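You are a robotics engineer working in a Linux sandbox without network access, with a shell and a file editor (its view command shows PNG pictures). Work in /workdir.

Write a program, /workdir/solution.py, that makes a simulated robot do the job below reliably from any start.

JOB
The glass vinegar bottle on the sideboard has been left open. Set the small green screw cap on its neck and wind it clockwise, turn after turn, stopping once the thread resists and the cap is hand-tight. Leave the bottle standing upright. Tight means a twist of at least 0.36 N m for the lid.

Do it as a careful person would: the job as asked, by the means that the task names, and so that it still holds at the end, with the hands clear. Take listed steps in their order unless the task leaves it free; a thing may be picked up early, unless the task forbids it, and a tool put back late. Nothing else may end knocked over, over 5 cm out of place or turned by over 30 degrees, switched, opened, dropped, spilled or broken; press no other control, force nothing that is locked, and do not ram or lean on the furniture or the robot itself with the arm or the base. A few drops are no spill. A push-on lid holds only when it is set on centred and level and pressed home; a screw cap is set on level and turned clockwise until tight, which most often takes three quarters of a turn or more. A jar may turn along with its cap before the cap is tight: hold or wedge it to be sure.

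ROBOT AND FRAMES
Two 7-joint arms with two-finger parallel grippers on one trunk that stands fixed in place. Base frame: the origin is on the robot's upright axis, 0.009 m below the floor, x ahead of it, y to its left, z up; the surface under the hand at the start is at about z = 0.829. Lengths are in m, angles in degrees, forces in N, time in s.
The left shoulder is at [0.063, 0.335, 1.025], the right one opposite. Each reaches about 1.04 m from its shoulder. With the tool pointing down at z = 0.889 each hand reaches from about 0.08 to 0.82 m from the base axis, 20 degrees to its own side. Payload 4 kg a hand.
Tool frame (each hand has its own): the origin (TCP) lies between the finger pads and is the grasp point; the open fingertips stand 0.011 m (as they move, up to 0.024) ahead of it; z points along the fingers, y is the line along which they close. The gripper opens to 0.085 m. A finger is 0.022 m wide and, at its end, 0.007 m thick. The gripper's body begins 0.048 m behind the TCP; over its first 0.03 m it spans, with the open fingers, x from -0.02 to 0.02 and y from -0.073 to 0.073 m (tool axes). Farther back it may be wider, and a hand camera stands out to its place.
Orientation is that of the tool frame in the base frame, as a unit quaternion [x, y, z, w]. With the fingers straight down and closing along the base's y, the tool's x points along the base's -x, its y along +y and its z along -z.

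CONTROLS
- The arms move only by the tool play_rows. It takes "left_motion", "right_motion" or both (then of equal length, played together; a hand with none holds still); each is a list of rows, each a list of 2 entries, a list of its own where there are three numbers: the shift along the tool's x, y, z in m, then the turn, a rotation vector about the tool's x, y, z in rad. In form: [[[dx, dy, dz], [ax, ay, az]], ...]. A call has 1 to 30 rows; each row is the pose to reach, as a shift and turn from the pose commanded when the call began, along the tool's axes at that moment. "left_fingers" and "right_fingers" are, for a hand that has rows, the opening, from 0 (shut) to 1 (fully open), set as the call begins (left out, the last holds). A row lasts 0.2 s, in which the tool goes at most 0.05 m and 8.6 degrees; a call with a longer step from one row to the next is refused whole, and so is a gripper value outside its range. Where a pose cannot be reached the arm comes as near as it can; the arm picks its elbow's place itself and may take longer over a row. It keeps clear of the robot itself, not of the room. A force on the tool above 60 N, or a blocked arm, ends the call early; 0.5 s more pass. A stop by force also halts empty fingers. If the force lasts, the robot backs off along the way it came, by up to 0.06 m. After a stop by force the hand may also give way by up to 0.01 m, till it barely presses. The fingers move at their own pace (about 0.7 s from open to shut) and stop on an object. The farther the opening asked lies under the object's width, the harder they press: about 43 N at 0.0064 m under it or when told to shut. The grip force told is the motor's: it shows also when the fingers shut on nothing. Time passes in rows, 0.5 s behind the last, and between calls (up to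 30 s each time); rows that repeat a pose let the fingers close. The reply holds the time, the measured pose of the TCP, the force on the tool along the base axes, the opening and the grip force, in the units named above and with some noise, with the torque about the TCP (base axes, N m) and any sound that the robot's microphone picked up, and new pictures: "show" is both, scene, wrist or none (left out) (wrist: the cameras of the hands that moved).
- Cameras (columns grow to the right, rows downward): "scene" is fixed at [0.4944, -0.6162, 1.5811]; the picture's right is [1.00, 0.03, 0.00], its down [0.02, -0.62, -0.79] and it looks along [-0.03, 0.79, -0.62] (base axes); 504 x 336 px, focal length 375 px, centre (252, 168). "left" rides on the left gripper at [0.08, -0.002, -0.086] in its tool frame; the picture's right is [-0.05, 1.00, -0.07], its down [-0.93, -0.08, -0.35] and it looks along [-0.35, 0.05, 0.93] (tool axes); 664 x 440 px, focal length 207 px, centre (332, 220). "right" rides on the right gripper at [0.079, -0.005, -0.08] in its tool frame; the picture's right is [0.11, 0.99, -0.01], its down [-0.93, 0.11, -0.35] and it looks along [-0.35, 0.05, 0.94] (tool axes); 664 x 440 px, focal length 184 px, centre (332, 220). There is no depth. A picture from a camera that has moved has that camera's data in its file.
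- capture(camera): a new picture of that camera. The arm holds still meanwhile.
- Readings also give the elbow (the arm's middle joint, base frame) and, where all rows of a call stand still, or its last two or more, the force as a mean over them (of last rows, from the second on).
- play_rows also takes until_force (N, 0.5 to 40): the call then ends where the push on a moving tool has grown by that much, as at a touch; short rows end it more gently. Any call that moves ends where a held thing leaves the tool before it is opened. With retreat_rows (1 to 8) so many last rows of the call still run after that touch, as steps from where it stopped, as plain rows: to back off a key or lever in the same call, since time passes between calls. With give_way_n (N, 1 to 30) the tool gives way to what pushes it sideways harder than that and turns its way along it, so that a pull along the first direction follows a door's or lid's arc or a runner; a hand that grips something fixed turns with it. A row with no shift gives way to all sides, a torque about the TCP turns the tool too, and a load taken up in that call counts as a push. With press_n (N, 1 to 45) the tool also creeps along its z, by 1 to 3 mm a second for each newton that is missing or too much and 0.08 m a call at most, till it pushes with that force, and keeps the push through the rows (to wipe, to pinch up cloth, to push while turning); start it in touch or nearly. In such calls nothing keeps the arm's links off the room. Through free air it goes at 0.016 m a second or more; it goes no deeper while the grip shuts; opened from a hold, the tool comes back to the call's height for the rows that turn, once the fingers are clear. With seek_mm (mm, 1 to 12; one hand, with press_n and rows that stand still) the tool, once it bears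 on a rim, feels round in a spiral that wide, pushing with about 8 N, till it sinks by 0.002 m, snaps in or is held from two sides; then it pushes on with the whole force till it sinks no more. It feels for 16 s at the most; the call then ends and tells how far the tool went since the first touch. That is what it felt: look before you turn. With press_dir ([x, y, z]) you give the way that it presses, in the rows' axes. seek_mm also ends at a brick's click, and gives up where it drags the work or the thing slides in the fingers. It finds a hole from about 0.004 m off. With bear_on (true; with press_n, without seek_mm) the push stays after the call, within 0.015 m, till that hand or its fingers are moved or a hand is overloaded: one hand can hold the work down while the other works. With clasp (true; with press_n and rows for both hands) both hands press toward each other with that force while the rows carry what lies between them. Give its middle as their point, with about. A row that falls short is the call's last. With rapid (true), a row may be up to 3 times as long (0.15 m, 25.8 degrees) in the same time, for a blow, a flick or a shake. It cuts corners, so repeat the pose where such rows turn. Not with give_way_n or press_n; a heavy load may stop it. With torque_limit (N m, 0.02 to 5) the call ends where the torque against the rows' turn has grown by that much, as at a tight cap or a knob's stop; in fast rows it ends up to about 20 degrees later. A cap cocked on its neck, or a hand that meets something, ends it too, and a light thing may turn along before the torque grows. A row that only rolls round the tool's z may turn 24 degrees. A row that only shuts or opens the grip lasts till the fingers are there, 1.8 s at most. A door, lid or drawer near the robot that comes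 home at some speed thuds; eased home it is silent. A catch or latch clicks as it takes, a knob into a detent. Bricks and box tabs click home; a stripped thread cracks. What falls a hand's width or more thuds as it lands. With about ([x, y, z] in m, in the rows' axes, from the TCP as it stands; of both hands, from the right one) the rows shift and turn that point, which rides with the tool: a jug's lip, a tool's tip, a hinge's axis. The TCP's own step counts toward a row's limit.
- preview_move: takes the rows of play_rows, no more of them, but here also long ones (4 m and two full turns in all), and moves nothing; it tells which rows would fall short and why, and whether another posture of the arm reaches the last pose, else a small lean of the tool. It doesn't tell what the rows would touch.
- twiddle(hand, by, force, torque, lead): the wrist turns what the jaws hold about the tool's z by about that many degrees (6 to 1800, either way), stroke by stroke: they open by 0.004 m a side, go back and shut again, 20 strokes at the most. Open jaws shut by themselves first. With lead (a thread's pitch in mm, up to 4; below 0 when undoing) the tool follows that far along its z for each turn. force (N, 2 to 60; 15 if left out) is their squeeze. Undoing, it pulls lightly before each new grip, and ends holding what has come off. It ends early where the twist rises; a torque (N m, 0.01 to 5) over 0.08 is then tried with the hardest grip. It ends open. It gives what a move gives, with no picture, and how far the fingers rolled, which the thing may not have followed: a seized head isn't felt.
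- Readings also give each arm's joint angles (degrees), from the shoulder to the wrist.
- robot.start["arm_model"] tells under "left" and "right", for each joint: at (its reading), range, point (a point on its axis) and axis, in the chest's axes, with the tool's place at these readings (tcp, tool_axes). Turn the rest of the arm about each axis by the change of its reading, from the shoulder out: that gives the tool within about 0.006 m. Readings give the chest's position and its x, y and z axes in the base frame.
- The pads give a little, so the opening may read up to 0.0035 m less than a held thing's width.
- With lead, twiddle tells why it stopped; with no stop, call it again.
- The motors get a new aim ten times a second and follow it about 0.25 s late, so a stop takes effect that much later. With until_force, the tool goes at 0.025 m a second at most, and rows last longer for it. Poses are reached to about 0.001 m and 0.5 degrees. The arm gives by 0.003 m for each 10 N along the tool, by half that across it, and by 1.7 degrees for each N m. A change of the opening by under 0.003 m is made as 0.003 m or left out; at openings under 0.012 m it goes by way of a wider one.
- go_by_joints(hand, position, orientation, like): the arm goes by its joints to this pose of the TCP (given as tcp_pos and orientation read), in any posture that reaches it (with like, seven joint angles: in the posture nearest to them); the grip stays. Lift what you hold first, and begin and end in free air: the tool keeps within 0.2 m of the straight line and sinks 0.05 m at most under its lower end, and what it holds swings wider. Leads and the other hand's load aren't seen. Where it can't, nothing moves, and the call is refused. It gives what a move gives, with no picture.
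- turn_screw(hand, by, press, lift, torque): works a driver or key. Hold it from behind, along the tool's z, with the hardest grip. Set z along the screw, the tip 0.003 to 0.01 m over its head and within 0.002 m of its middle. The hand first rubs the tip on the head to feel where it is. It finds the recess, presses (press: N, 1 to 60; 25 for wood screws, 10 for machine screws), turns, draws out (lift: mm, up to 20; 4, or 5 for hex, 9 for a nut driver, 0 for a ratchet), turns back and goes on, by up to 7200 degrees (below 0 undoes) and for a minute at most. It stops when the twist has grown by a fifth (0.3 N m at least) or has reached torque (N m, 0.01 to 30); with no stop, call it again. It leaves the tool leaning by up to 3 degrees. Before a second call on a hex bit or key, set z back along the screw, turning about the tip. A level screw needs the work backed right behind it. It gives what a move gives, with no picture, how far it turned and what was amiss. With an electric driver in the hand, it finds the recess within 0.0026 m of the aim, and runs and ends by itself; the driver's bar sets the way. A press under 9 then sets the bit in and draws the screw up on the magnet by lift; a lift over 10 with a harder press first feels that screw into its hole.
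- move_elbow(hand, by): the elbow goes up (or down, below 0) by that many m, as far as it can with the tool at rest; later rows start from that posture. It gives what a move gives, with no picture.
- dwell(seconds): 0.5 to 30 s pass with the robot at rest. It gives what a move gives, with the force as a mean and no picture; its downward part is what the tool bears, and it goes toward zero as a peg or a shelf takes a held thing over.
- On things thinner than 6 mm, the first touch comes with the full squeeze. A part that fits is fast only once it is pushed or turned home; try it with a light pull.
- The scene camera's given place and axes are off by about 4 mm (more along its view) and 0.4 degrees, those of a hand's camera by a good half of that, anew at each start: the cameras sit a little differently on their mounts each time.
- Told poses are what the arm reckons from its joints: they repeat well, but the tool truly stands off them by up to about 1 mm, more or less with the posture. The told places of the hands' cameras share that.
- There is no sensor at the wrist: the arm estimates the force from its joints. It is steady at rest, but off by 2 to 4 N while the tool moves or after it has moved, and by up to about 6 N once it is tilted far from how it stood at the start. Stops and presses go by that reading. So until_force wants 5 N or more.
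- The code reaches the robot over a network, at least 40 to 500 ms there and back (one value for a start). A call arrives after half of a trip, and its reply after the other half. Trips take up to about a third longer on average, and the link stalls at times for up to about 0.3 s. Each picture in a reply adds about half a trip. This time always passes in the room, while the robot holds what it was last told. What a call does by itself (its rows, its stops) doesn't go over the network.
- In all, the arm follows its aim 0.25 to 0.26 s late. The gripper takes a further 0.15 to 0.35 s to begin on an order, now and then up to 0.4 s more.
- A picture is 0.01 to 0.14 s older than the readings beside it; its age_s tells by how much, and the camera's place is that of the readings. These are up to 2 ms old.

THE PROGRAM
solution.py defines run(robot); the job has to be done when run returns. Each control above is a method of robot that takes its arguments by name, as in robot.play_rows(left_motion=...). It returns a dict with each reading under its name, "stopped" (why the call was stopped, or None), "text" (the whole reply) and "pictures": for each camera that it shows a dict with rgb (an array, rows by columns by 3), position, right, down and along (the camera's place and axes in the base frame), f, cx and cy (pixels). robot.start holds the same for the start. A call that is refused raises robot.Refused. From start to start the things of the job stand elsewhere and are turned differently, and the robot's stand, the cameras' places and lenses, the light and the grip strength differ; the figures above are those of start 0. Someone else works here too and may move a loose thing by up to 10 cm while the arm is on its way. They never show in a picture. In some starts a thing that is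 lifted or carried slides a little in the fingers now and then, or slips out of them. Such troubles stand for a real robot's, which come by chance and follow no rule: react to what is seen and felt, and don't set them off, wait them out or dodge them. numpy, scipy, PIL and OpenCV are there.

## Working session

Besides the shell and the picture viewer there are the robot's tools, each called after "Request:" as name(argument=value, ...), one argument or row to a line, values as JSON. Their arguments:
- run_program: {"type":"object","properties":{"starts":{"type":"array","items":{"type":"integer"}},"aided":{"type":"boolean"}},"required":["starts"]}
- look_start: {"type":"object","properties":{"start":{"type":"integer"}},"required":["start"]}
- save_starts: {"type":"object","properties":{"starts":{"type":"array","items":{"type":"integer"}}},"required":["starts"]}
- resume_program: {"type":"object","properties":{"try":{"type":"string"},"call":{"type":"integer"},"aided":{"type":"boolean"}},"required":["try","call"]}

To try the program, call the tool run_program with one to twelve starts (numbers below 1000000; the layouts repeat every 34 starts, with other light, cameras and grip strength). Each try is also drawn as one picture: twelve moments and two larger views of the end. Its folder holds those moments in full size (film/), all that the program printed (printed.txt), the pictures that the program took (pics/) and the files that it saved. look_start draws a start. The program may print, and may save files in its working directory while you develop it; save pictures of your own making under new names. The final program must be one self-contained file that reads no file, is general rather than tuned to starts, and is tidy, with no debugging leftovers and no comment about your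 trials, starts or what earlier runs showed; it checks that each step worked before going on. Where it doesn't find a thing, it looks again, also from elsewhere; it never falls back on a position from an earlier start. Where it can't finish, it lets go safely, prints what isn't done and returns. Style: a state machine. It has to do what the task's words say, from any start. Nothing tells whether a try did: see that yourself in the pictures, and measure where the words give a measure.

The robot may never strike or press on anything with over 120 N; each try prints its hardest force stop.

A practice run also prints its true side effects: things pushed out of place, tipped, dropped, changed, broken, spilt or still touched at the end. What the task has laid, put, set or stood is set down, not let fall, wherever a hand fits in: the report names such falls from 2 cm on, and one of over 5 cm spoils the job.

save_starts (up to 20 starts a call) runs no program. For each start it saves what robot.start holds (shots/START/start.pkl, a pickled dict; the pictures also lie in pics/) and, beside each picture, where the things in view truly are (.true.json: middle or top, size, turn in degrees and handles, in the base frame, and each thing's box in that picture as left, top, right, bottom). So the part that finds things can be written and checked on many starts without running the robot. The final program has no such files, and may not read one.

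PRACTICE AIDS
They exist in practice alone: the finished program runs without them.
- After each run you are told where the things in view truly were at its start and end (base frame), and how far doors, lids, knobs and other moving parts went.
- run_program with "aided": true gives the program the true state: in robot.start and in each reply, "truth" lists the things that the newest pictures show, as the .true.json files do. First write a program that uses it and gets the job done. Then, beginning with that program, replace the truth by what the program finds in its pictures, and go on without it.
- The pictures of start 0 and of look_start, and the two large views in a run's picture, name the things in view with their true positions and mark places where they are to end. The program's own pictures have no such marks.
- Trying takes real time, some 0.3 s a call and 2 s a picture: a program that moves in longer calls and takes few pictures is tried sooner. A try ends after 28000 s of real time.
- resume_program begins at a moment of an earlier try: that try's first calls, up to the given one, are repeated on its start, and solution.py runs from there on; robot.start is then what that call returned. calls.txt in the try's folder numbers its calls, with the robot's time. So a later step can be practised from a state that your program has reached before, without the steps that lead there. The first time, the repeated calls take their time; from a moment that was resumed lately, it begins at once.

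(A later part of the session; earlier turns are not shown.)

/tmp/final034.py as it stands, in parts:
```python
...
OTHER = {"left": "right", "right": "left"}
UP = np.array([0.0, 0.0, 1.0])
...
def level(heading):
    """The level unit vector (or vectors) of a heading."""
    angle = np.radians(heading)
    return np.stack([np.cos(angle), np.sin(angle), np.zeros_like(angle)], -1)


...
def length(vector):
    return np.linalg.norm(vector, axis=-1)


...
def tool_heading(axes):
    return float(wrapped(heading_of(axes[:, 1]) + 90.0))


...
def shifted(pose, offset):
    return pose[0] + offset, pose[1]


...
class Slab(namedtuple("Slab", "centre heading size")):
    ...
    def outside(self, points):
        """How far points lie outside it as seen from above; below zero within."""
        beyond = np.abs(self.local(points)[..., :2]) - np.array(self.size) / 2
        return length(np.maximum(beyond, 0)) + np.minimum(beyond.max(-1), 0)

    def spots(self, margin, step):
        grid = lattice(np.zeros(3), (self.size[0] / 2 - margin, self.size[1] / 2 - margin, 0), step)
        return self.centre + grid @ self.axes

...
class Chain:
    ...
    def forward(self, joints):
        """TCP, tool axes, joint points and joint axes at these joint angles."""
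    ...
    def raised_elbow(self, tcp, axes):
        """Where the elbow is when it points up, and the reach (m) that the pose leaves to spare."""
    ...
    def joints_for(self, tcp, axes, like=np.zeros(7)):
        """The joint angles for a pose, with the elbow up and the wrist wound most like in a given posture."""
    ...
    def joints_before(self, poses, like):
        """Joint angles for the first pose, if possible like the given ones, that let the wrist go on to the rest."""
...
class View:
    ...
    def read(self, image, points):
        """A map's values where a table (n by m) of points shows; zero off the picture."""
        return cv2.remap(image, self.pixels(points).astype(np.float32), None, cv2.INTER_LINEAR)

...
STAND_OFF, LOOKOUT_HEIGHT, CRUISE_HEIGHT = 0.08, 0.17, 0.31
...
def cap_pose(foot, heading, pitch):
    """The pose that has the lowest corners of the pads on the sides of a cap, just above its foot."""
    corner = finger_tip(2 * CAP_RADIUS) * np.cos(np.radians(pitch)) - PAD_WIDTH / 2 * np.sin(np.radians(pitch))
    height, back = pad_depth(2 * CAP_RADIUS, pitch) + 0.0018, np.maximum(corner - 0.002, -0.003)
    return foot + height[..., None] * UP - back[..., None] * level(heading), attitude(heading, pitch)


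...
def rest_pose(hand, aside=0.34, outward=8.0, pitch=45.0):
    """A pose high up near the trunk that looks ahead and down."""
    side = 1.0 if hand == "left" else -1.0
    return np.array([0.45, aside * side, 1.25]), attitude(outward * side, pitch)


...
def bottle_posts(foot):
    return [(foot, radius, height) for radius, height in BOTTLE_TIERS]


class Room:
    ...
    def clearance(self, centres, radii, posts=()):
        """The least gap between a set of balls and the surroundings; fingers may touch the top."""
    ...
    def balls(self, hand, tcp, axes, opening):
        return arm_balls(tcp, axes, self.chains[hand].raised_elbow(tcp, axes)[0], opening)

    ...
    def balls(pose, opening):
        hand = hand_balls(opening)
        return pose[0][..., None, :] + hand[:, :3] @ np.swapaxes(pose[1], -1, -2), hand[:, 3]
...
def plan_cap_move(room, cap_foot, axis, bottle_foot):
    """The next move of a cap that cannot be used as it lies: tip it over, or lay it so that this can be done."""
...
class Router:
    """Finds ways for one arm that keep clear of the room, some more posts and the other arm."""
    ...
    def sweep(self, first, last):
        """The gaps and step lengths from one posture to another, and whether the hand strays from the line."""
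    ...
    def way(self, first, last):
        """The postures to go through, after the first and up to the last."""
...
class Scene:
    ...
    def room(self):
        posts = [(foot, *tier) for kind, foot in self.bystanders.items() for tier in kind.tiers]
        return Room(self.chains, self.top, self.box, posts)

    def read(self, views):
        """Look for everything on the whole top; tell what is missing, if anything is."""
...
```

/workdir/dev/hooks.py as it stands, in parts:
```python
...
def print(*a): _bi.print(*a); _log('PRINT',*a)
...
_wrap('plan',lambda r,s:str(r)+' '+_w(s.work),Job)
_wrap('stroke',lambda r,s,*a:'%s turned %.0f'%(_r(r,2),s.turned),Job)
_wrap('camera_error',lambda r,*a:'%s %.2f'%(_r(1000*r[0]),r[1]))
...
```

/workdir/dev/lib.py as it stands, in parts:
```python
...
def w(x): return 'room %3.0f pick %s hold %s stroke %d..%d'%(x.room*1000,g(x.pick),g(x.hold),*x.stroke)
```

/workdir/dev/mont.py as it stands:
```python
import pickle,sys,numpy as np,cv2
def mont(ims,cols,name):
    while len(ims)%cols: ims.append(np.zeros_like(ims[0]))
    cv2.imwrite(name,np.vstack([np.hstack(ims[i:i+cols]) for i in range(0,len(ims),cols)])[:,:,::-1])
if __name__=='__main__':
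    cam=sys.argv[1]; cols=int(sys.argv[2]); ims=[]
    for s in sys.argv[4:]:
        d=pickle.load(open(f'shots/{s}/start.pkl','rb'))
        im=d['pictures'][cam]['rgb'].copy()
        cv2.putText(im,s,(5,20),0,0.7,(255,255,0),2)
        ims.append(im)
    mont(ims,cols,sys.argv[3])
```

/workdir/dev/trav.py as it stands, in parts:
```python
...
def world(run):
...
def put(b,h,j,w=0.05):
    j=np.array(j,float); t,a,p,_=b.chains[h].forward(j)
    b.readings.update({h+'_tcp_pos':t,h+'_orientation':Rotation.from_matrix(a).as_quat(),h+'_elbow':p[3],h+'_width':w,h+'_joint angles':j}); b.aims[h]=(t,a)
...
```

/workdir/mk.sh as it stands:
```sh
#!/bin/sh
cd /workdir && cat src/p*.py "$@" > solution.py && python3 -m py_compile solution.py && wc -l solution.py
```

```bash
cd /workdir; cat dev/lib.py | head -20; cat dev/t7.py; cat > dev/t8.py <<'E'
from trav import *
import os
for d in sorted(glob.glob('../runs/032*')+glob.glob('../runs/033*')+glob.glob('../runs/028*')):
    run=os.path.basename(d); b,sc=world(run); L=open(d+'/log.txt').read()
    blocks=L.split('STATE ')
    for i,bl in enumerate(blocks):
        if bl.startswith('hold_bottle') and blocks[i-1].startswith('pick_cap'):
            last=re.findall(r'#\d+ t\d+ (\w) .* sp -?\d+ (\[[^]]*\])',blocks[i-1])[-1]
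            js=[eval(last[1])]+[eval(j) for h,j in re.findall(r'#\d+ t\d+ (\w) .* sp -?\d+ (\[[^]]*\])',bl) if h==last[0]]
            ch=b.chains['left' if last[0]=='L' else 'right']
            P=np.array([ch.forward(q)[0] for a,c in zip(js,js[1:]) for q in np.linspace(a,c,20)])
            st=np.r_[0,length(np.diff(P,axis=0))]; out=sc.top.outside(P)
            print(run[:3],run[9:],'legs',len(js)-1,'len %.2f'%st.sum(),'out: start %.2f max %.2f end %.2f'%(out[0],out.max(),out[-1]),'share near edge %.2f'%(st@(out>-.05)/st.sum()),'over box %.2f'%(st@(sc.box.outside(P)<0)/st.sum()),'hmax %.2f'%(P[:,2].max()-sc.height))
E
cd dev && python3 t8.py
```

```text
import glob
exec(''.join(open(f).read() for f in sorted(glob.glob('/workdir/src/p*.py'))))
import pickle,json,time
from data import LAY,rundir
from mont import mont
def arms(st): return [arm_balls(np.array(st[h+'_tcp_pos']),Rotation.from_quat(st[h+'_orientation']).as_matrix(),np.array(st[h+'_elbow']),st[h+'_width']) for h in HANDS]
def getviews(s):
    out={}
    for f in sorted(glob.glob(rundir(s)+'/snap*.pkl')):
        d=pickle.load(open(f,'rb')); v=out[f.split('_')[-1][:-4]]=View(d['pic'],arms(d['state'])); v.rgb=d['pic']['rgb']
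    st=pickle.load(open(rundir(s)+'/start.pkl','rb'))
    for c,p in st['pictures'].items(): v=out['0'+c[0]]=View(p,arms(st)); v.rgb=p['rgb']
    return out
def trueroom(s):
    W=pickle.load(open('/workdir/dev/worlds.pkl','rb'))[s]; T=LAY[s]; z=T['bottle']['foot_top_z'][0]
    st=pickle.load(open(rundir(s)+'/start.pkl','rb'))
    ch={h:Chain(st['arm_model'][h],np.array(st['chest position'])) for h in HANDS}
    P={n:np.r_[T[n]['centre'][:2] if n in T else W[n][:2],z] for n in ('cap','bottle','water','spray','bowl')}
    top=Slab(*W['top']); top=top._replace(centre=P['cap']+0.09*level(top.heading)-0.01*level(top.heading+90))
    box=Slab(*W['box']); box=box._replace(centre=np.r_[box.centre[:2],z+.125])
from lib import *
from multiprocessing import Pool
def one(s):
    room,P,st=trueroom(s); a=plan_work(room,P['bottle'],P['cap'])
    sh=a.room<FAIR_ROOM and plan_better_place(room,P['bottle'],P['cap'])
    return '%d:%.0f'%(s,a.room*1000)+('>%.0f(%.0f)'%(sh.room*1000,100*length(sh.target-sh.source)) if sh else '')
print(*Pool(4).map(one,range(34)))
028 103 legs 2 len 0.18 out: start -0.11 max -0.11 end -0.16 share near edge 0.00 over box 0.00 hmax 0.18
028 103 legs 3 len 0.48 out: start -0.11 max -0.10 end -0.20 share near edge 0.00 over box 0.00 hmax 0.32
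028 109 legs 2 len 0.49 out: start -0.21 max -0.14 end -0.14 share near edge 0.00 over box 0.00 hmax 0.34
028 129 legs 2 len 0.39 out: start -0.13 max -0.08 end -0.18 share near edge 0.00 over box 0.00 hmax 0.34
032 107 legs 2 len 0.39 out: start -0.20 max -0.11 end -0.11 share near edge 0.00 over box 0.00 hmax 0.34
032 127 legs 1 len 0.11 out: start -0.19 max -0.17 end -0.17 share near edge 0.00 over box 0.00 hmax 0.12
032 127 legs 2 len 0.55 out: start -0.20 max -0.10 end -0.12 share near edge 0.00 over box 0.00 hmax 0.33
032 128 legs 2 len 0.45 out: start -0.20 max -0.17 end -0.17 share near edge 0.00 over box 0.00 hmax 0.38
032 132 legs 2 len 0.35 out: start -0.19 max -0.13 end -0.13 share near edge 0.00 over box 0.00 hmax 0.37
032 133 legs 1 len 0.32 out: start -0.18 max -0.12 end -0.12 share near edge 0.00 over box 0.00 hmax 0.35
032 134 legs 1 len 0.45 out: start -0.19 max -0.19 end -0.19 share near edge 0.00 over box 0.00 hmax 0.37
032 135 legs 1 len 0.32 out: start -0.20 max -0.11 end -0.11 share near edge 0.00 over box 0.00 hmax 0.33
032 140 legs 4 len 0.94 out: start -0.20 max -0.13 end -0.17 share near edge 0.00 over box 0.26 hmax 0.46
033 136 legs 2 len 0.58 out: start -0.19 max -0.15 end -0.16 share near edge 0.00 over box 0.00 hmax 0.34
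033 138 legs 3 len 0.40 out: start -0.19 max -0.09 end -0.14 share near edge 0.00 over box 0.00 hmax 0.33
033 144 legs 2 len 0.50 out: start -0.20 max -0.18 end -0.19 share near edge 0.00 over box 0.00 hmax 0.33
033 147 legs 2 len 0.60 out: start -0.19 max -0.08 end -0.13 share near edge 0.00 over box 0.00 hmax 0.34
033 148 legs 2 len 0.52 out: start -0.19 max -0.08 end -0.12 share near edge 0.00 over box 0.00 hmax 0.37
033 152 legs 2 len 0.42 out: start -0.20 max -0.10 end -0.10 share near edge 0.00 over box 0.00 hmax 0.34
033 153 legs 2 len 0.42 out: start -0.19 max -0.12 end -0.12 share near edge 0.00 over box 0.00 hmax 0.30
033 154 legs 2 len 0.52 out: start -0.20 max -0.10 end -0.10 share near edge 0.00 over box 0.00 hmax 0.32
033 161 legs 2 len 0.57 out: start -0.20 max -0.11 end -0.13 share near edge 0.00 over box 0.00 hmax 0.34
033 162 legs 2 len 0.18 out: start -0.19 max -0.13 end -0.15 share near edge 0.00 over box 0.00 hmax 0.21
033 162 legs 1 len 0.11 out: start -0.02 max -0.02 end -0.11 share near edge 0.31 over box 0.00 hmax 0.11
033 162 legs 2 len 0.42 out: start -0.05 max -0.05 end -0.18 share near edge 0.29 over box 0.00 hmax 0.37
033 163 legs 2 len 0.36 out: start -0.20 max -0.14 end -0.16 share near edge 0.00 over box 0.00 hmax 0.38
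033 165 legs 3 len 0.40 out: start -0.19 max -0.08 end -0.12 share near edge 0.00 over box 0.00 hmax 0.33
```

```bash
cd /workdir; cat > dev/endpics.py <<'E'
"""Montage of the closest final wrist view of each try of a run."""
import sys, glob, json, numpy as np, cv2
from PIL import Image
from mont import mont
ims=[]
for d in sorted(glob.glob('/workdir/runs/%s_*'%sys.argv[1])):
    fs=sorted(glob.glob(d+'/pics/*.png'),key=lambda f:int(f.split('/')[-1].split('_')[0]))
    im=np.array(Image.open(fs[-3]).convert('RGB')); f=cv2.GaussianBlur(im.astype(np.float32),(0,0),1.5); L=np.log(f+12)
    g=cv2.GaussianBlur(L[...,1]-np.maximum(L[...,0],L[...,2]),(0,0),3); y,x=np.unravel_index(g.argmax(),g.shape)
    c=np.array(Image.fromarray(im).crop((x-90,y-35,x+90,y+165)).resize((324,360),Image.BICUBIC))
    cv2.putText(c,d.split('start')[-1],(5,20),0,0.7,(255,255,0),2); ims.append(c)
    print(d.split('/')[-1],open(d+'/printed.txt').read().strip().split('\n')[-1],len(open(d+'/calls.txt').readlines()))
mont(ims,4,'/tmp/end_%s.png'%sys.argv[1])
E
python3 dev/endpics.py 034
```

```text
034_start5100 The cap is wound on by 286 degrees, to a twist of 0.69 N m. 178
034_start5103 The cap is wound on by 287 degrees, to a twist of 0.68 N m. 176
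034_start5106 The cap is wound on by 270 degrees, to a twist of 0.63 N m. 167
034_start5109 The cap is wound on by 277 degrees, to a twist of 0.74 N m. 171
034_start5112 The cap is wound on by 288 degrees, to a twist of 0.64 N m. 217
034_start5115 Not done: the cap is not on the bottle. 346
034_start5118 The cap is wound on by 306 degrees, to a twist of 0.66 N m. 190
034_start5121 The cap is wound on by 297 degrees, to a twist of 0.75 N m. 196
034_start5124 The cap is wound on by 446 degrees, to a twist of 0.62 N m. 366
034_start5127 The cap is wound on by 270 degrees, to a twist of 0.63 N m. 198
034_start5130 The cap is wound on by 277 degrees, to a twist of 0.84 N m. 167
034_start5133 The cap is wound on by 279 degrees, to a twist of 0.91 N m. 170
```

View /tmp/end_034.png

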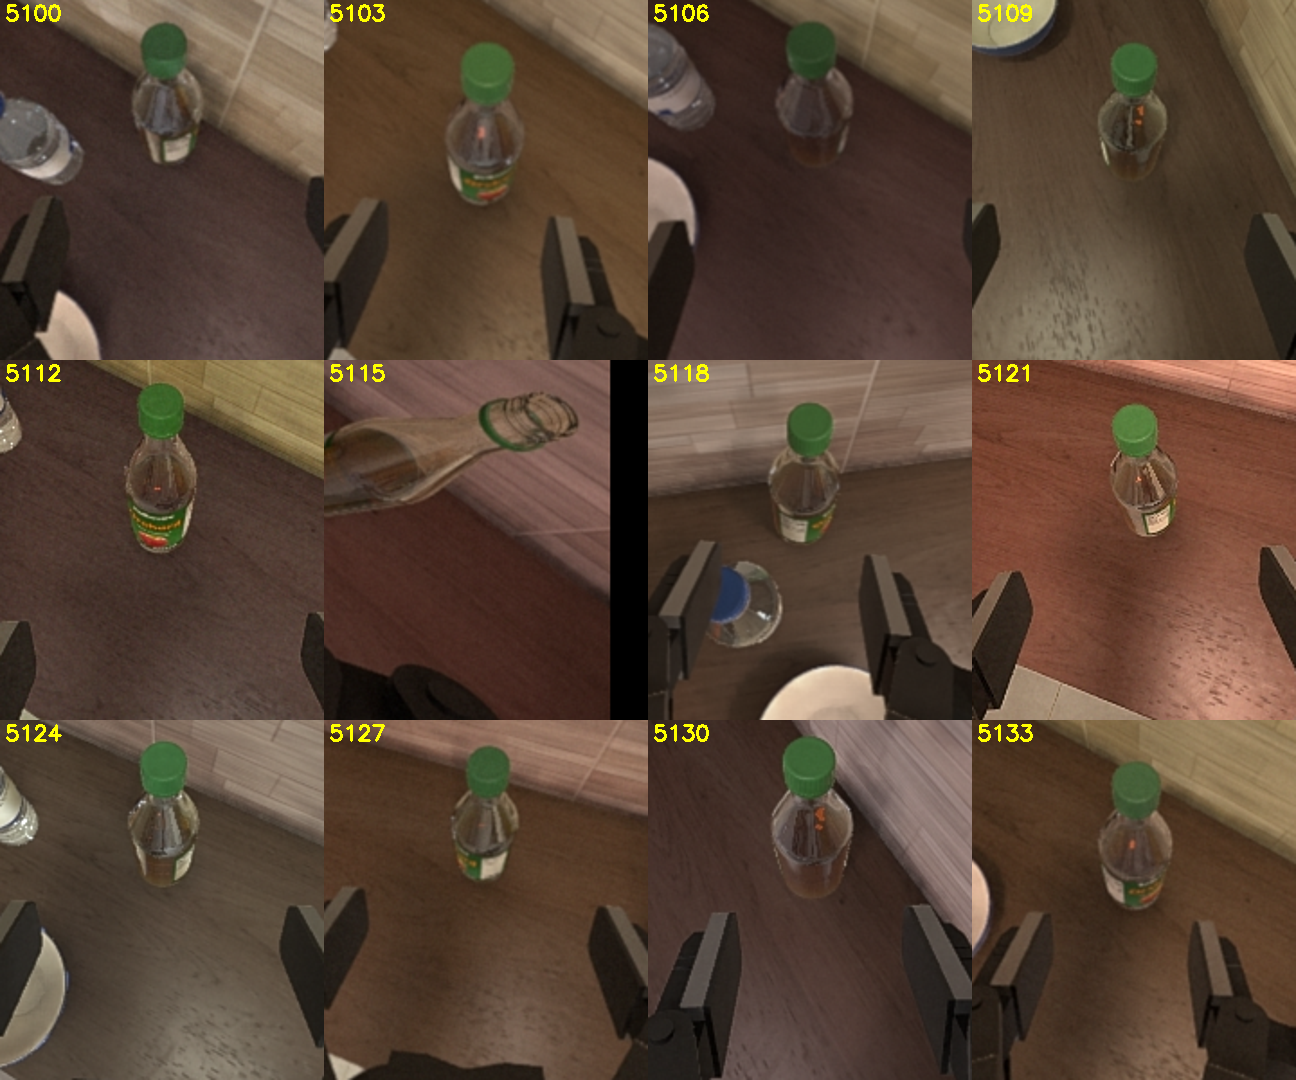

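```bash
cd /workdir; sed -i "s/_wrap('stroke',lambda r,s,\*a:/_wrap('stroke',lambda r,s,*a,**k:/" dev/hooks.py; cat dev/undo.py; ./mk.sh dev/hooks.py
```

```text
def _meas(s,n=4):
    h,w=s.bottle_grip.hand,s.cap_grip.hand; X=[]
    def one(): return (-tool_heading(s.body.pose(h)[1])/1.7,-s.body.reading(h,'ft_torque')[2],s.body.reading(w,'ft_torque')[2],(tool_heading(s.body.pose(w)[1])-tool_heading(s.body.aims[w][1]))/1.7)
    X.append(one())
    for i in range(n):
        s.body.call('dwell',seconds=.5); X.append(one())
    _take(s.body.robot.capture(camera=w))
    return np.array(X),np.r_[_T['cap']['yaw'],_T['bottle']['yaw'],_T['cap']['centre'][2]-_T['bottle']['centre'][2]]
_lg=Job.let_go
def _lg2(s):
    body,scene,(hand,_,pitch,_)=s.body,s.scene,s.cap_grip
    out=[]
    for first,last,name in ((s.work.stroke[1],s.work.stroke[0],'UNDO'),(s.work.stroke[0],s.work.stroke[1],'REDO'),(s.work.stroke[0],s.work.stroke[1],'MORE')):
        body.set_fingers(hand,CAP_OPENING)
        body.glide(hand,cap_pose(scene.cap,first,pitch),step=0.01,tolerance=0.0015)
        X0,y=_meas(s,8); X0=X0.mean(0)
        if name=='UNDO': y0=y
        s.shut_on_cap()
        for hd in np.linspace(first,last,10)[1:]:
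            body.feel(hand,straight(body.aims[hand],cap_pose(scene.cap-0.002*UP,hd,pitch)))
            X,y=_meas(s); out.append((name,hd,X-X0,y-y0))
            d=wrapped(y0-y)
            _log('  TW',name,'%.0f'%(first-hd),_r((X-X0)[1:].mean(0),2),'t',_r((X-X0).mean(1),2),'rel %.0f bot %.0f'%(d[0]-d[1],d[1]))
    _pk.dump(out,open('undo.pkl','wb'))
    return _lg(s)
Job.let_go=_lg2
1705 solution.py
```

Request:
run_program(
  starts=[5124,5133,5130],
  aided=true,
)

```text
start 5124: the program ran to its end; ended at 259 s after 160 calls; force stops 0; side effects: none; picture: runs/036_start5124/film.png
truly, at the start (base frame, m): condiment bottle middle [0.843, 0.137, 0.928], turned 74.0 degrees
truly, at the end (base frame, m): condiment bottle middle [0.843, 0.137, 0.928], turned 75.0 degrees; small spray bottle trigger middle [0.67, 0.51, 0.992], turned to -0.0 degrees (shut 0.0, open 20.0); lid middle [0.787, 0.336, 1.022], turned 122.0 degrees; box lid middle [0.744, -0.418, 0.919], turned -68.0 degrees; small spray bottle middle [0.682, 0.482, 0.924], turned -67.0 degrees
truly, parts that move: small spray bottle trigger turns from 0 (shut) to 20 (open) degrees: -0 at the start, -0 to -0 on the way, -0 at the end; top sideboard drawer slides from 0 (shut) to 308 (open) mm: 0 at the start, 0 to 0 on the way, 0 at the end
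The cap is wound on by 268 degrees, to a twist of 0.65 N m.

start 5133: the program ran to its end; ended at 273 s after 173 calls; force stops 0; side effects: none; picture: runs/036_start5133/film.png
truly, at the start (base frame, m): condiment bottle middle [0.915, 0.076, 0.946], turned -59.0 degrees; box lid middle [0.557, -0.21, 0.936], turned -90.0 degrees; shoe box middle [0.557, -0.21, 0.89], turned -90.0 degrees
truly, at the end (base frame, m): condiment bottle middle [0.914, 0.077, 0.946], turned -60.0 degrees; box lid middle [0.557, -0.21, 0.936], turned -90.0 degrees; shoe box middle [0.557, -0.21, 0.89], turned -90.0 degrees
truly, parts that move: top sideboard drawer slides from 0 (shut) to 308 (open) mm: 0 at the start, 0 to 0 on the way, 0 at the end
The cap is wound on by 275 degrees, to a twist of 1.06 N m.

start 5130: the program ran to its end; ended at 267 s after 172 calls; force stops 0; side effects: none; picture: runs/036_start5130/film.png
truly, at the start (base frame, m): condiment bottle middle [0.891, -0.19, 0.94], turned 101.0 degrees; box lid middle [0.495, -0.333, 0.931], turned -171.0 degrees; shoe box middle [0.495, -0.333, 0.884], turned -171.0 degrees
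truly, at the end (base frame, m): condiment bottle middle [0.891, -0.189, 0.94], turned 103.0 degrees; box lid middle [0.495, -0.333, 0.931], turned -171.0 degrees; shoe box middle [0.495, -0.333, 0.884], turned -171.0 degrees
truly, parts that move: top sideboard drawer slides from 0 (shut) to 308 (open) mm: 0 at the start, 0 to 0 on the way, 0 at the end
The cap is wound on by 276 degrees, to a twist of 0.78 N m.
```

```bash
cd /workdir; ./mk.sh; for s in 5124 5133 5130; do echo == $s; grep "> stroke\|> plan " runs/036_start$s/log.txt | cut -c1-170; done; awk '{print $4}' runs/034_start5124/calls.txt | cut -c1 | tr -d '\n'; echo; awk '{print $4}' runs/036_start5124/calls.txt | cut -c1 | tr -d '\n'; echo; cat runs/034_start5124/printed.txt
```

```text
1625 solution.py
== 5124
  > plan State.PICK_CAP room 36 pick L-35/45/0 hold R30/10/95 stroke 10..-35
  > stroke [0.0, 0.05, 0.04, 0.11] turned 45
  > stroke [0.0, 0.0, 0.04, -0.06] turned 90
  > stroke [0.0, 0.02, 0.02, 0.03] turned 135
  > stroke [0.0, 0.0, 0.01, 0.02] turned 180
  > stroke [0.0, -0.06, -0.05, -0.02] turned 225
  > stroke [0.0, 0.01, 0.28, 0.65] turned 268
== 5133
  > plan State.PICK_CAP room 34 pick L-60/37/0 hold R5/20/75 stroke 5..-40
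  > stroke [0.0, -0.0, -0.0, -0.1] turned 45
  > stroke [0.0, 0.1, 0.06, 0.15] turned 90
  > stroke [0.0, 0.05, 0.04, 0.0] turned 135
  > stroke [0.0, -0.06, 0.0, 0.0] turned 180
  > stroke [0.0, 0.07, 0.07, 0.07] turned 225
  > stroke [0.0, 0.05, 0.42, 0.48, 0.51] turned 270
  > stroke [0.0, 1.06] turned 275
== 5130
  > plan State.PICK_CAP room 31 pick R-50/45/0 hold L-30/20/75 stroke 30..-15
  > stroke [0.0, 0.03, 0.05, 0.05] turned 45
  > stroke [0.0, 0.03, 0.01, 0.03] turned 90
  > stroke [0.0, 0.07, 0.1, 0.08] turned 135
  > stroke [0.0, 0.04, -0.01, -0.0] turned 180
  > stroke [0.0, 0.08, 0.08, 0.08] turned 225
  > stroke [0.0, 0.04, 0.35, 0.55, 0.47] turned 270
  > stroke [0.0, 0.78] turned 276
pgcgcpgcgcgcgcgpgcpcppppppppppgggpgcpcpppcpppppppcppppppppcppdddppddpddpddppdddppddpddpddppdddppddpddpddppdddppddpddpddpppdddppddpddpddppdddppddpddpddpddppdddppddpddpddpddpddpddpddpddpddpddpddpddpddpddpddppdddppddpddpddpddpddpddpddpddpddpddpddpddpddpddpddppdddppddpddpddpddpddpddpddpddpddpddpddpddpddpddpddppdddppddpddpddpddpddpddpddpddpddpddpddpddpddpddppgpppggcgcc
pgcgcpgcgcgcgcgpgcpcppppppppppgggpgcpcpppcppppppcppppppppcppdddppddpddpddppdddppddpddpddppdddppddpddpddppdddppddpddpddppdddppddpddpddppdddppddpddpddppgpppggcgcc
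The cap is wound on by 446 degrees, to a twist of 0.62 N m.
```

View /workdir/runs/034_start5124/film.png

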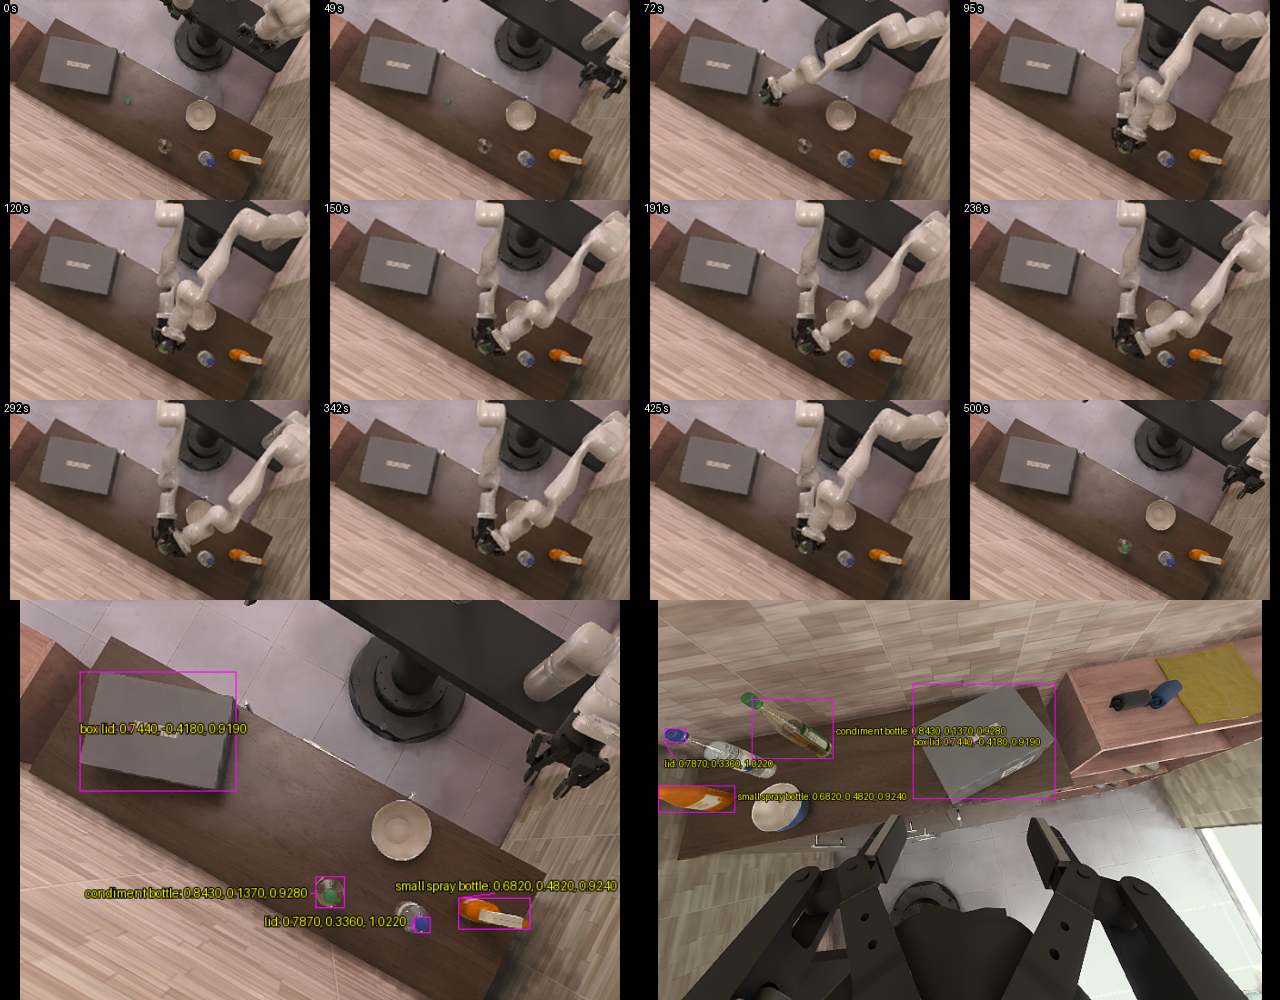

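```bash
cd /workdir; python3 - <<'E'
import re
L=[l.split() for l in open('runs/034_start5124/calls.txt')]
s=''.join(l[3][0] for l in L)
for m in re.finditer(r'dddp((pdd)+)',s): print(m.start()+1,m.end(),len(m[1])//3, L[m.start()][1],L[m.end()-1][1])
E
cat > solution.py <<'E'
import numpy as np
from scipy.spatial.transform import Rotation as R
def run(robot):
    s = robot.start
    H=[]
    for i in range(6):
        s=robot.dwell(seconds=.5)
        H.append([np.degrees(np.arctan2(*R.from_quat(s[h+'_orientation']).as_matrix()[1::-1,1]))+90 for h in('left','right')]+[s['left_ft_torque'][2],s['right_ft_torque'][2]])
    print(np.mean(H,0).round(2), s['left_width'], s['left_tcp_pos'], s['right_tcp_pos'],s['left_wrist_force'],s['right_wrist_force'])
    r = robot.capture(camera='left')
    print([(t['name'],t['centre'],t['yaw'],t['tilt']) for t in r.get('truth',[]) if t['name'] in('lid','condiment bottle')])
E
```

```text
62 74 3 120.3 136.1
77 89 3 140.9 156.0
92 104 3 161.2 176.3
107 119 3 181.1 197.0
123 135 3 203.1 218.3
138 153 4 223.1 242.0
156 204 15 246.8 301.5
207 255 15 306.3 360.2
258 306 15 365.0 419.9
309 354 14 424.9 476.2
```

Request:
resume_program(
  try="034_start5124",
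  call=153,
  aided=true,
)

```text
start 5124: the program ran to its end; ended at 250 s after 7 calls; force stops 0; side effects: pantry vinegar bottle is still touched; pantry vinegar bottle/cap is still touched; picture: runs/037_start5124/film.png
truly, at the start (base frame, m): condiment bottle middle [0.843, 0.137, 0.928], turned 74.0 degrees
truly, at the end (base frame, m): condiment bottle middle [0.843, 0.137, 0.928], turned 74.0 degrees; lid middle [0.842, 0.137, 1.04], turned -126.0 degrees; lid middle [0.787, 0.336, 1.022], turned 122.0 degrees; water bottle middle [0.787, 0.336, 0.918], turned 122.0 degrees; cereal bowl middle [0.623, 0.206, 0.846], turned 119.0 degrees; top sideboard drawer middle [0.695, -0.053, 0.638], slid to 0.0 (shut 0.0, open 0.308); small spray bottle middle [0.682, 0.482, 0.924], turned -67.0 degrees
truly, parts that move: small spray bottle trigger turns from 0 (shut) to 20 (open) degrees: -0 at the start, -0 to -0 on the way, -0 at the end; top sideboard drawer slides from 0 (shut) to 308 (open) mm: 0 at the start, 0 to 0 on the way, 0 at the end
[-34.06  29.43   0.59  -0.48] 0.0315 [0.8382, 0.1397, 1.0566] [0.8409, 0.136, 0.9077] [-1.0, -1.4, 3.1] [-0.6, 2.0, 0.9]
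[('condiment bottle', [0.843, 0.137, 0.928], 74.0, 0), ('lid', [0.842, 0.137, 1.04], -126.0, 0), ('lid', [0.787, 0.336, 1.022], 122.0, 0)]
```

Request:
resume_program(
  try="034_start5124",
  call=158,
  aided=true,
)

```text
start 5124: the program ran to its end; ended at 257 s after 7 calls; force stops 0; side effects: pantry vinegar bottle is still touched; picture: runs/038_start5124/film.png
truly, at the start (base frame, m): condiment bottle middle [0.843, 0.137, 0.928], turned 74.0 degrees
truly, at the end (base frame, m): condiment bottle middle [0.843, 0.137, 0.928], turned 75.0 degrees; lid middle [0.843, 0.137, 1.039], turned -125.0 degrees; water bottle middle [0.787, 0.336, 0.918], turned 122.0 degrees; lid middle [0.787, 0.336, 1.022], turned 122.0 degrees; cereal bowl middle [0.623, 0.206, 0.846], turned 119.0 degrees; top sideboard drawer middle [0.695, -0.053, 0.638], slid to 0.0 (shut 0.0, open 0.308); small spray bottle middle [0.682, 0.482, 0.924], turned -67.0 degrees
truly, parts that move: top sideboard drawer slides from 0 (shut) to 308 (open) mm: 0 at the start, 0 to 0 on the way, 0 at the end
[ 9.570e+00  3.021e+01  1.100e-01 -1.000e-02] 0.0504 [0.8375, 0.1371, 1.0568] [0.8411, 0.136, 0.9076] [-0.4, -0.1, 0.7] [0.6, 1.3, 0.8]
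[('condiment bottle', [0.843, 0.137, 0.928], 75.0, 0), ('lid', [0.843, 0.137, 1.039], -125.0, 0), ('lid', [0.787, 0.336, 1.022], 122.0, 0)]
```

Request:
resume_program(
  try="034_start5124",
  call=180,
  aided=true,
)

```text
start 5124: the program ran to its end; ended at 283 s after 7 calls; force stops 0; side effects: pantry vinegar bottle is still touched; pantry vinegar bottle/cap is still touched; picture: runs/039_start5124/film.png
truly, at the start (base frame, m): condiment bottle middle [0.843, 0.137, 0.928], turned 74.0 degrees
truly, at the end (base frame, m): condiment bottle middle [0.842, 0.138, 0.929], turned 74.0 degrees; lid middle [0.842, 0.138, 1.04], turned -131.0 degrees; lid middle [0.787, 0.336, 1.022], turned 122.0 degrees; water bottle middle [0.787, 0.336, 0.918], turned 122.0 degrees; cereal bowl middle [0.623, 0.206, 0.846], turned 119.0 degrees; top sideboard drawer middle [0.695, -0.053, 0.638], slid to 0.0 (shut 0.0, open 0.308); small spray bottle middle [0.682, 0.482, 0.924], turned -67.0 degrees
truly, parts that move: top sideboard drawer slides from 0 (shut) to 308 (open) mm: 0 at the start, 0 to 0 on the way, 0 at the end
[-10.17  29.28   0.51  -0.71] 0.0313 [0.8383, 0.139, 1.0566] [0.8406, 0.1366, 0.9077] [1.6, -1.1, 2.2] [-1.5, 3.9, 0.2]
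[('condiment bottle', [0.842, 0.138, 0.929], 74.0, 0), ('lid', [0.842, 0.138, 1.04], -131.0, 1), ('lid', [0.787, 0.336, 1.022], 122.0, 0)]
```

Request:
resume_program(
  try="034_start5124",
  call=204,
  aided=true,
)

```text
start 5124: the program ran to its end; ended at 309 s after 7 calls; force stops 0; side effects: pantry vinegar bottle is still touched; pantry vinegar bottle/cap is still touched; picture: runs/040_start5124/film.png
truly, at the start (base frame, m): condiment bottle middle [0.843, 0.137, 0.928], turned 74.0 degrees
truly, at the end (base frame, m): condiment bottle middle [0.842, 0.137, 0.929], turned 74.0 degrees; lid middle [0.842, 0.138, 1.039], turned -131.0 degrees; lid middle [0.787, 0.336, 1.022], turned 122.0 degrees; water bottle middle [0.787, 0.336, 0.918], turned 122.0 degrees; cereal bowl middle [0.623, 0.206, 0.846], turned 119.0 degrees; top sideboard drawer middle [0.695, -0.053, 0.638], slid to 0.0 (shut 0.0, open 0.308); small spray bottle middle [0.682, 0.482, 0.924], turned -67.0 degrees
truly, parts that move: top sideboard drawer slides from 0 (shut) to 308 (open) mm: 0 at the start, 0 to 0 on the way, 0 at the end
[-34.26  29.31   0.52  -0.62] 0.0313 [0.8386, 0.1401, 1.056] [0.8407, 0.1363, 0.9077] [0.2, -2.2, 3.6] [-2.6, 3.0, -0.9]
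[('condiment bottle', [0.842, 0.137, 0.929], 74.0, 0), ('lid', [0.842, 0.138, 1.04], -131.0, 0), ('lid', [0.787, 0.336, 1.022], 122.0, 0)]
```

Request:
resume_program(
  try="034_start5124",
  call=209,
  aided=true,
)

```text
start 5124: the program ran to its end; ended at 317 s after 7 calls; force stops 0; side effects: pantry vinegar bottle is still touched; picture: runs/041_start5124/film.png
truly, at the start (base frame, m): condiment bottle middle [0.843, 0.137, 0.928], turned 74.0 degrees
truly, at the end (base frame, m): condiment bottle middle [0.843, 0.137, 0.928], turned 75.0 degrees; lid middle [0.843, 0.137, 1.039], turned -130.0 degrees; water bottle middle [0.787, 0.336, 0.918], turned 122.0 degrees; lid middle [0.787, 0.336, 1.022], turned 122.0 degrees; cereal bowl middle [0.623, 0.206, 0.846], turned 119.0 degrees; top sideboard drawer middle [0.695, -0.053, 0.638], slid to 0.0 (shut 0.0, open 0.308); small spray bottle middle [0.682, 0.482, 0.924], turned -67.0 degrees
truly, parts that move: top sideboard drawer slides from 0 (shut) to 308 (open) mm: 0 at the start, 0 to 0 on the way, 0 at the end
[ 9.52 30.21 -0.   -0.1 ] 0.05 [0.8377, 0.1368, 1.0566] [0.8411, 0.1357, 0.9076] [0.3, 0.0, -0.6] [-1.4, -0.9, -0.1]
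[('condiment bottle', [0.843, 0.137, 0.928], 75.0, 0), ('lid', [0.843, 0.137, 1.039], -130.0, 0), ('lid', [0.787, 0.336, 1.022], 122.0, 0)]
```

Request:
resume_program(
  try="034_start5124",
  call=355,
  aided=true,
)

```text
start 5124: the program ran to its end; ended at 486 s after 7 calls; force stops 0; side effects: pantry vinegar bottle is still touched; picture: runs/042_start5124/film.png
truly, at the start (base frame, m): condiment bottle middle [0.843, 0.137, 0.928], turned 74.0 degrees
truly, at the end (base frame, m): condiment bottle middle [0.843, 0.137, 0.928], turned 75.0 degrees; lid middle [0.843, 0.137, 1.039], turned -130.0 degrees; lid middle [0.787, 0.336, 1.022], turned 122.0 degrees; water bottle middle [0.787, 0.336, 0.918], turned 122.0 degrees; cereal bowl middle [0.623, 0.206, 0.846], turned 119.0 degrees; top sideboard drawer middle [0.695, -0.053, 0.638], slid to 0.0 (shut 0.0, open 0.308); small spray bottle middle [0.682, 0.482, 0.924], turned -67.0 degrees
truly, parts that move: top sideboard drawer slides from 0 (shut) to 308 (open) mm: 0 at the start, 0 to 0 on the way, 0 at the end
[-30.55  30.16   0.09   0.08] 0.05 [0.8376, 0.1402, 1.0561] [0.8412, 0.1357, 0.9076] [-1.2, 0.1, 0.1] [1.3, -1.9, -0.6]
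[('condiment bottle', [0.843, 0.137, 0.928], 75.0, 0), ('lid', [0.843, 0.137, 1.039], -130.0, 0), ('lid', [0.787, 0.336, 1.022], 122.0, 0)]
```

```bash
cd /workdir; cp /tmp/final034.py solution.py; grep -h -o "heard: [a-z ,]*" runs/*/log.txt runs/*/printed.txt 2>/dev/null | sort | uniq -c; grep -h "twist of" runs/*/printed.txt | sed 's/.*by \([0-9]*\) degrees, to a twist of \(.*\) N m./\2@\1/' | sort | tr '\n' ' '; echo; for f in $(grep -l "TW MORE" runs/*/log.txt); do echo $f; grep "TW " $f | awk '{printf "%s %s %s rel %s | ", substr($2,1,1),$3,$4,$(NF-2)} END {print ""}'; done; for f in runs/02[3-8]*/log.txt runs/03*/log.txt; do x=$(grep "> stroke" $f | tail -n +6 | cut -c12- | tr '\n' ' '); [ -n "$x" ] && echo "${f:5:3}_${f:14:4} $x"; done | cut -c1-200
```

```text
     16 heard: thud
0.55@314 0.62@263 0.62@267 0.62@288 0.62@289 0.62@446 0.63@270 0.63@270 0.63@270 0.63@270 0.63@288 0.63@288 0.63@291 0.64@270 0.64@274 0.64@285 0.64@288 0.64@290 0.64@298 0.64@304 0.64@314 0.64@353 0.65@268 0.65@288 0.65@290 0.65@311 0.65@341 0.66@285 0.66@290 0.66@298 0.66@306 0.67@284 0.67@285 0.67@288 0.67@293 0.67@293 0.68@281 0.68@287 0.69@285 0.69@286 0.69@295 0.69@296 0.70@284 0.70@285 0.70@308 0.71@294 0.72@282 0.72@284 0.72@285 0.74@277 0.74@288 0.74@288 0.74@302 0.75@297 0.75@305 0.75@310 0.76@285 0.78@276 0.79@292 0.80@330 0.84@277 0.91@279 0.99@285 1.06@275 
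runs/026_start116/log.txt
U -5 [-0.57, rel -2 | U -10 [-0.5, rel -5 | U -15 [-0.52, rel -9 | U -20 [-0.39, rel -14 | U -25 [-0.3, rel -19 | U -30 [-0.05, rel -24 | U -35 [-0.04, rel -29 | U -40 [-0.05, rel -36 | U -45 [-0.0, rel -41 | R 5 [-0.01, rel -35 | R 10 [-0.01, rel -31 | R 15 [0.01, rel -26 | R 20 [0.13, rel -21 | R 25 [0.28, rel -16 | R 30 [0.35, rel -11 | R 35 [0.43, rel -7 | R 40 [0.48, rel -3 | R 45 [0.47, rel -1 | M 5 [0.56, rel 1 | M 10 [0.58, rel 1 | M 15 [0.56, rel 2 | M 20 [0.83, rel 1 | M 25 [0.96, rel 2 | M 30 [0.81, rel 2 | M 35 [0.6, rel 2 | M 40 [0.58, rel 2 | M 45 [0.53, rel 2 | 
023_106/ [0.0, -0.03, 0.33, 0.53, 0.54] turned 270 [0.0, 0.55, 0.61, 0.48, 0.49, 0.64] turned 304 
023_112/ [0.0, 0.02, 0.3, 0.51, 0.55] turned 270 [0.0, 0.44, 0.67] turned 293 
023_113/ [0.0, 0.01, 0.32, 0.54, 0.54] turned 270 [0.0, 0.67] turned 285 
023_114/ [0.0, 0.06, 0.33, 0.55, 0.59] turned 270 [0.0, 0.57, 0.67] turned 288 
023_115/ [0.0, -0.05, 0.14, 0.47] turned 270 [0.0, 0.55, 0.49, 0.6, 0.66] turned 298 
023_116/ [0.0, -0.09, 0.29, 0.39, 0.44] turned 270 [0.0, 0.57, 0.74] turned 288 
023_117/ [0.0, 0.07, 0.31, 0.53, 0.57] turned 270 [0.0, 0.52, 0.51, 0.69] turned 295 
023_118/ [0.0, -0.02, 0.3, 0.61, 0.58] turned 270 [0.0, 0.51, 0.66] turned 290 
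023_119/ [0.0, 0.03, 0.23, 0.49] turned 270 [0.0, 0.48, 0.4, 0.49, 0.56, 0.55, 0.55] turned 314 
023_120/ [0.0, -0.04, -0.0, 0.2] turned 270 [0.0, 0.6, 0.63] turned 288 
025_116/ [0.0, 0.07, 0.34, 0.51, 0.51] turned 270 [0.0, 0.59, 0.74] turned 288 
025_119/ [0.0, 0.03, 0.23, 0.34] turned 270 [0.0, 0.25, 0.35, 0.37, 0.4] turned 315 [0.0, 0.51, 0.51, 0.46, 0.61, 0.61, 0.64] turned 353 
025_121/ [0.0, 0.04, 0.22, 0.55] turned 270 [0.0, 0.52, 0.53, 0.55, 0.52, 0.57, 0.58, 0.75] turned 310 
026_116/ [0.0, -0.01, 0.28, 0.48, 0.45] turned 270 [0.0, 0.69] turned 285 
028_103/ [0.0, 0.05, 0.27, 0.6, 0.61] turned 270 [0.0, 0.62, 0.54, 0.79] turned 292 
028_109/ [0.0, -0.01, 0.3, 0.49, 0.51] turned 270 [0.0, 0.46, 0.54, 0.62, 0.62, 0.54, 0.48, 0.42, 0.44] turned 315 [0.0, 0.42, 0.61, 0.65] turned 341 
028_129/ [0.0, 0.04, 0.35, 0.55, 0.63] turned 270 
030_114/ [0.0, -0.05, 0.27, 0.44, 0.53] turned 270 [0.0, 0.47, 0.54, 0.52, 0.55, 0.47, 0.65] turned 311 
030_125/ [0.0, -0.09, 0.23, 0.51] turned 270 [0.0, 0.51, 0.16, 0.75] turned 305 
030_131/ [0.0, 0.03, 0.25, 0.52] turned 269 [0.0, 0.5, 0.53, 0.51, 0.5, 0.36, 0.64] turned 314 
031_126/ [0.0, -0.12, -0.04, -0.03] turned 45 [0.0, 0.0, 0.09, 0.09] turned 90 [0.0, 0.01, 0.03, 0.06] turned 135 [0.0, -0.01, 0.01, 0.01] turned 180 [0.0, 0.01, 0.06, 0.01] turned 225 [0.0, 0.0, 0.35
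031_130/ [0.0, 0.02, -0.04, -0.04] turned 45 [0.0, 0.0, -0.04, 0.0] turned 90 [0.0, 0.04, -0.04, -0.04] turned 135 [0.0, 0.01, -0.01, -0.1] turned 180 [0.0, -0.05, -0.05, -0.05] turned 225 [0.0, -0.03
032_107/ [0.0, 0.0, 0.15, 0.38] turned 270 [0.0, 0.99] turned 285 
032_127/ [0.0, -0.07, 0.22, 0.52] turned 270 [0.0, 0.53, 0.64] turned 290 
032_128/ [0.0, -0.02, 0.34, 0.6, 0.53] turned 269 [0.0, 0.72] turned 284 
032_132/ [0.0, 0.02, 0.31, 0.62] turned 267 
032_133/ [0.0, -0.01, 0.3, 0.57, 0.56] turned 270 [0.0, 0.7] turned 285 
032_134/ [0.0, -0.0, 0.45, 0.4, 0.55] turned 270 [0.0, 0.47, 0.56, 0.59, 0.64] turned 298 
032_135/ [0.0, -0.08, 0.18, 0.42] turned 270 [0.0, 0.6, 0.65] turned 288 
032_140/ [0.0, 0.0, 0.34, 0.58, 0.58] turned 269 [0.0, 0.7] turned 284 
036_5124 [0.0, 0.01, 0.28, 0.65] turned 268 
036_5130 [0.0, 0.04, 0.35, 0.55, 0.47] turned 270 [0.0, 0.78] turned 276 
036_5133 [0.0, 0.05, 0.42, 0.48, 0.51] turned 270 [0.0, 1.06] turned 275 
```

```bash
cd /workdir; cat > dev/t9.py <<'E'
"""Offline: length, height and least gap of the ways on which the cap is tipped, for two sets of stops."""
from trav import *
from multiprocessing import Pool
import os
def mk(parts):
    def stops_over(self, posture):
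        pose = self.chain.forward(posture)[:2]
        rise = max(self.floor + CRUISE_HEIGHT - pose[0][2], 0.06)
        stops = [shifted(pose, part * rise * UP - back * level(tool_heading(pose[1]))) for part, back in parts]
        return [self.chain.joints_for(*stop, posture) for stop in stops if self.chain.raised_elbow(*stop)[1] > 0]
    return stops_over
A=((0.5, 0), (1, 0), (0.5, 0.06), (1, 0.1), (1.5, 0.05)); B=((0.15,0),)+A; C=((0.15,0.04),)+A
def one(a):
    run,seed=a; b,sc=world(run); room=sc.room(); rng=np.random.default_rng(seed)
    sp=sc.top.spots(.04,.01); sp=sp[(length(sp-sc.bottle)<.3)&(room.clearance(sp[:,None]+.01*UP,.016,bottle_posts(sc.bottle))>0)]
    cap=sp[rng.integers(len(sp))]; m=plan_cap_move(room,cap,-UP,sc.bottle)
    if m.leave.pitch<100 or m.room<0: return None
    h=m.take.hand; ch=b.chains[h]; put(b,OTHER[h],b.chains[OTHER[h]].joints_for(*rest_pose(OTHER[h])),.085)
    p=cap_pose(cap,*m.take[1:3]); q=cap_pose(m.target,*m.leave[1:3])
    j0=ch.joints_before([shifted(p,.04*UP),p],ch.joints_for(*rest_pose(h))); j1=ch.joints_before([shifted(q,.04*UP),q],j0); out=[]
    for parts in (A,B,C):
        Router.stops_over=mk(parts); r=Router(room,bottle_posts(sc.bottle),h,.0316,b.balls(OTHER[h]))
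        try: w=[j0]+r.way(j0,j1)
        except Setback: return None
        P=np.array([ch.forward(x)[0] for u,v in zip(w,w[1:]) for x in np.linspace(u,v,20)])
        out+=[P[:,2].max()-sc.height,length(np.diff(P,axis=0)).sum(),min(r.sweep(*l)[0].min() for l in zip(w,w[1:]))]
    return out
runs=[os.path.basename(d) for d in sorted(glob.glob('../runs/032*')+glob.glob('../runs/033*'))]
R=np.array([r for r in Pool(4).map(one,[(r,8*i+k) for i,r in enumerate(runs) for k in range(2)]) if r])
print(len(R)); print(np.percentile(R,(10,50,90),axis=0).round(3))
E
cd dev; time python3 t9.py
```

```text
27
[[0.079 0.111 0.012 0.079 0.111 0.012 0.079 0.104 0.012]
 [0.31  0.615 0.042 0.296 0.578 0.041 0.31  0.587 0.042]
 [0.434 1.036 0.045 0.434 1.04  0.045 0.434 1.036 0.045]]
real	0m21.277s
user	0m38.790s
sys	0m1.559s
```

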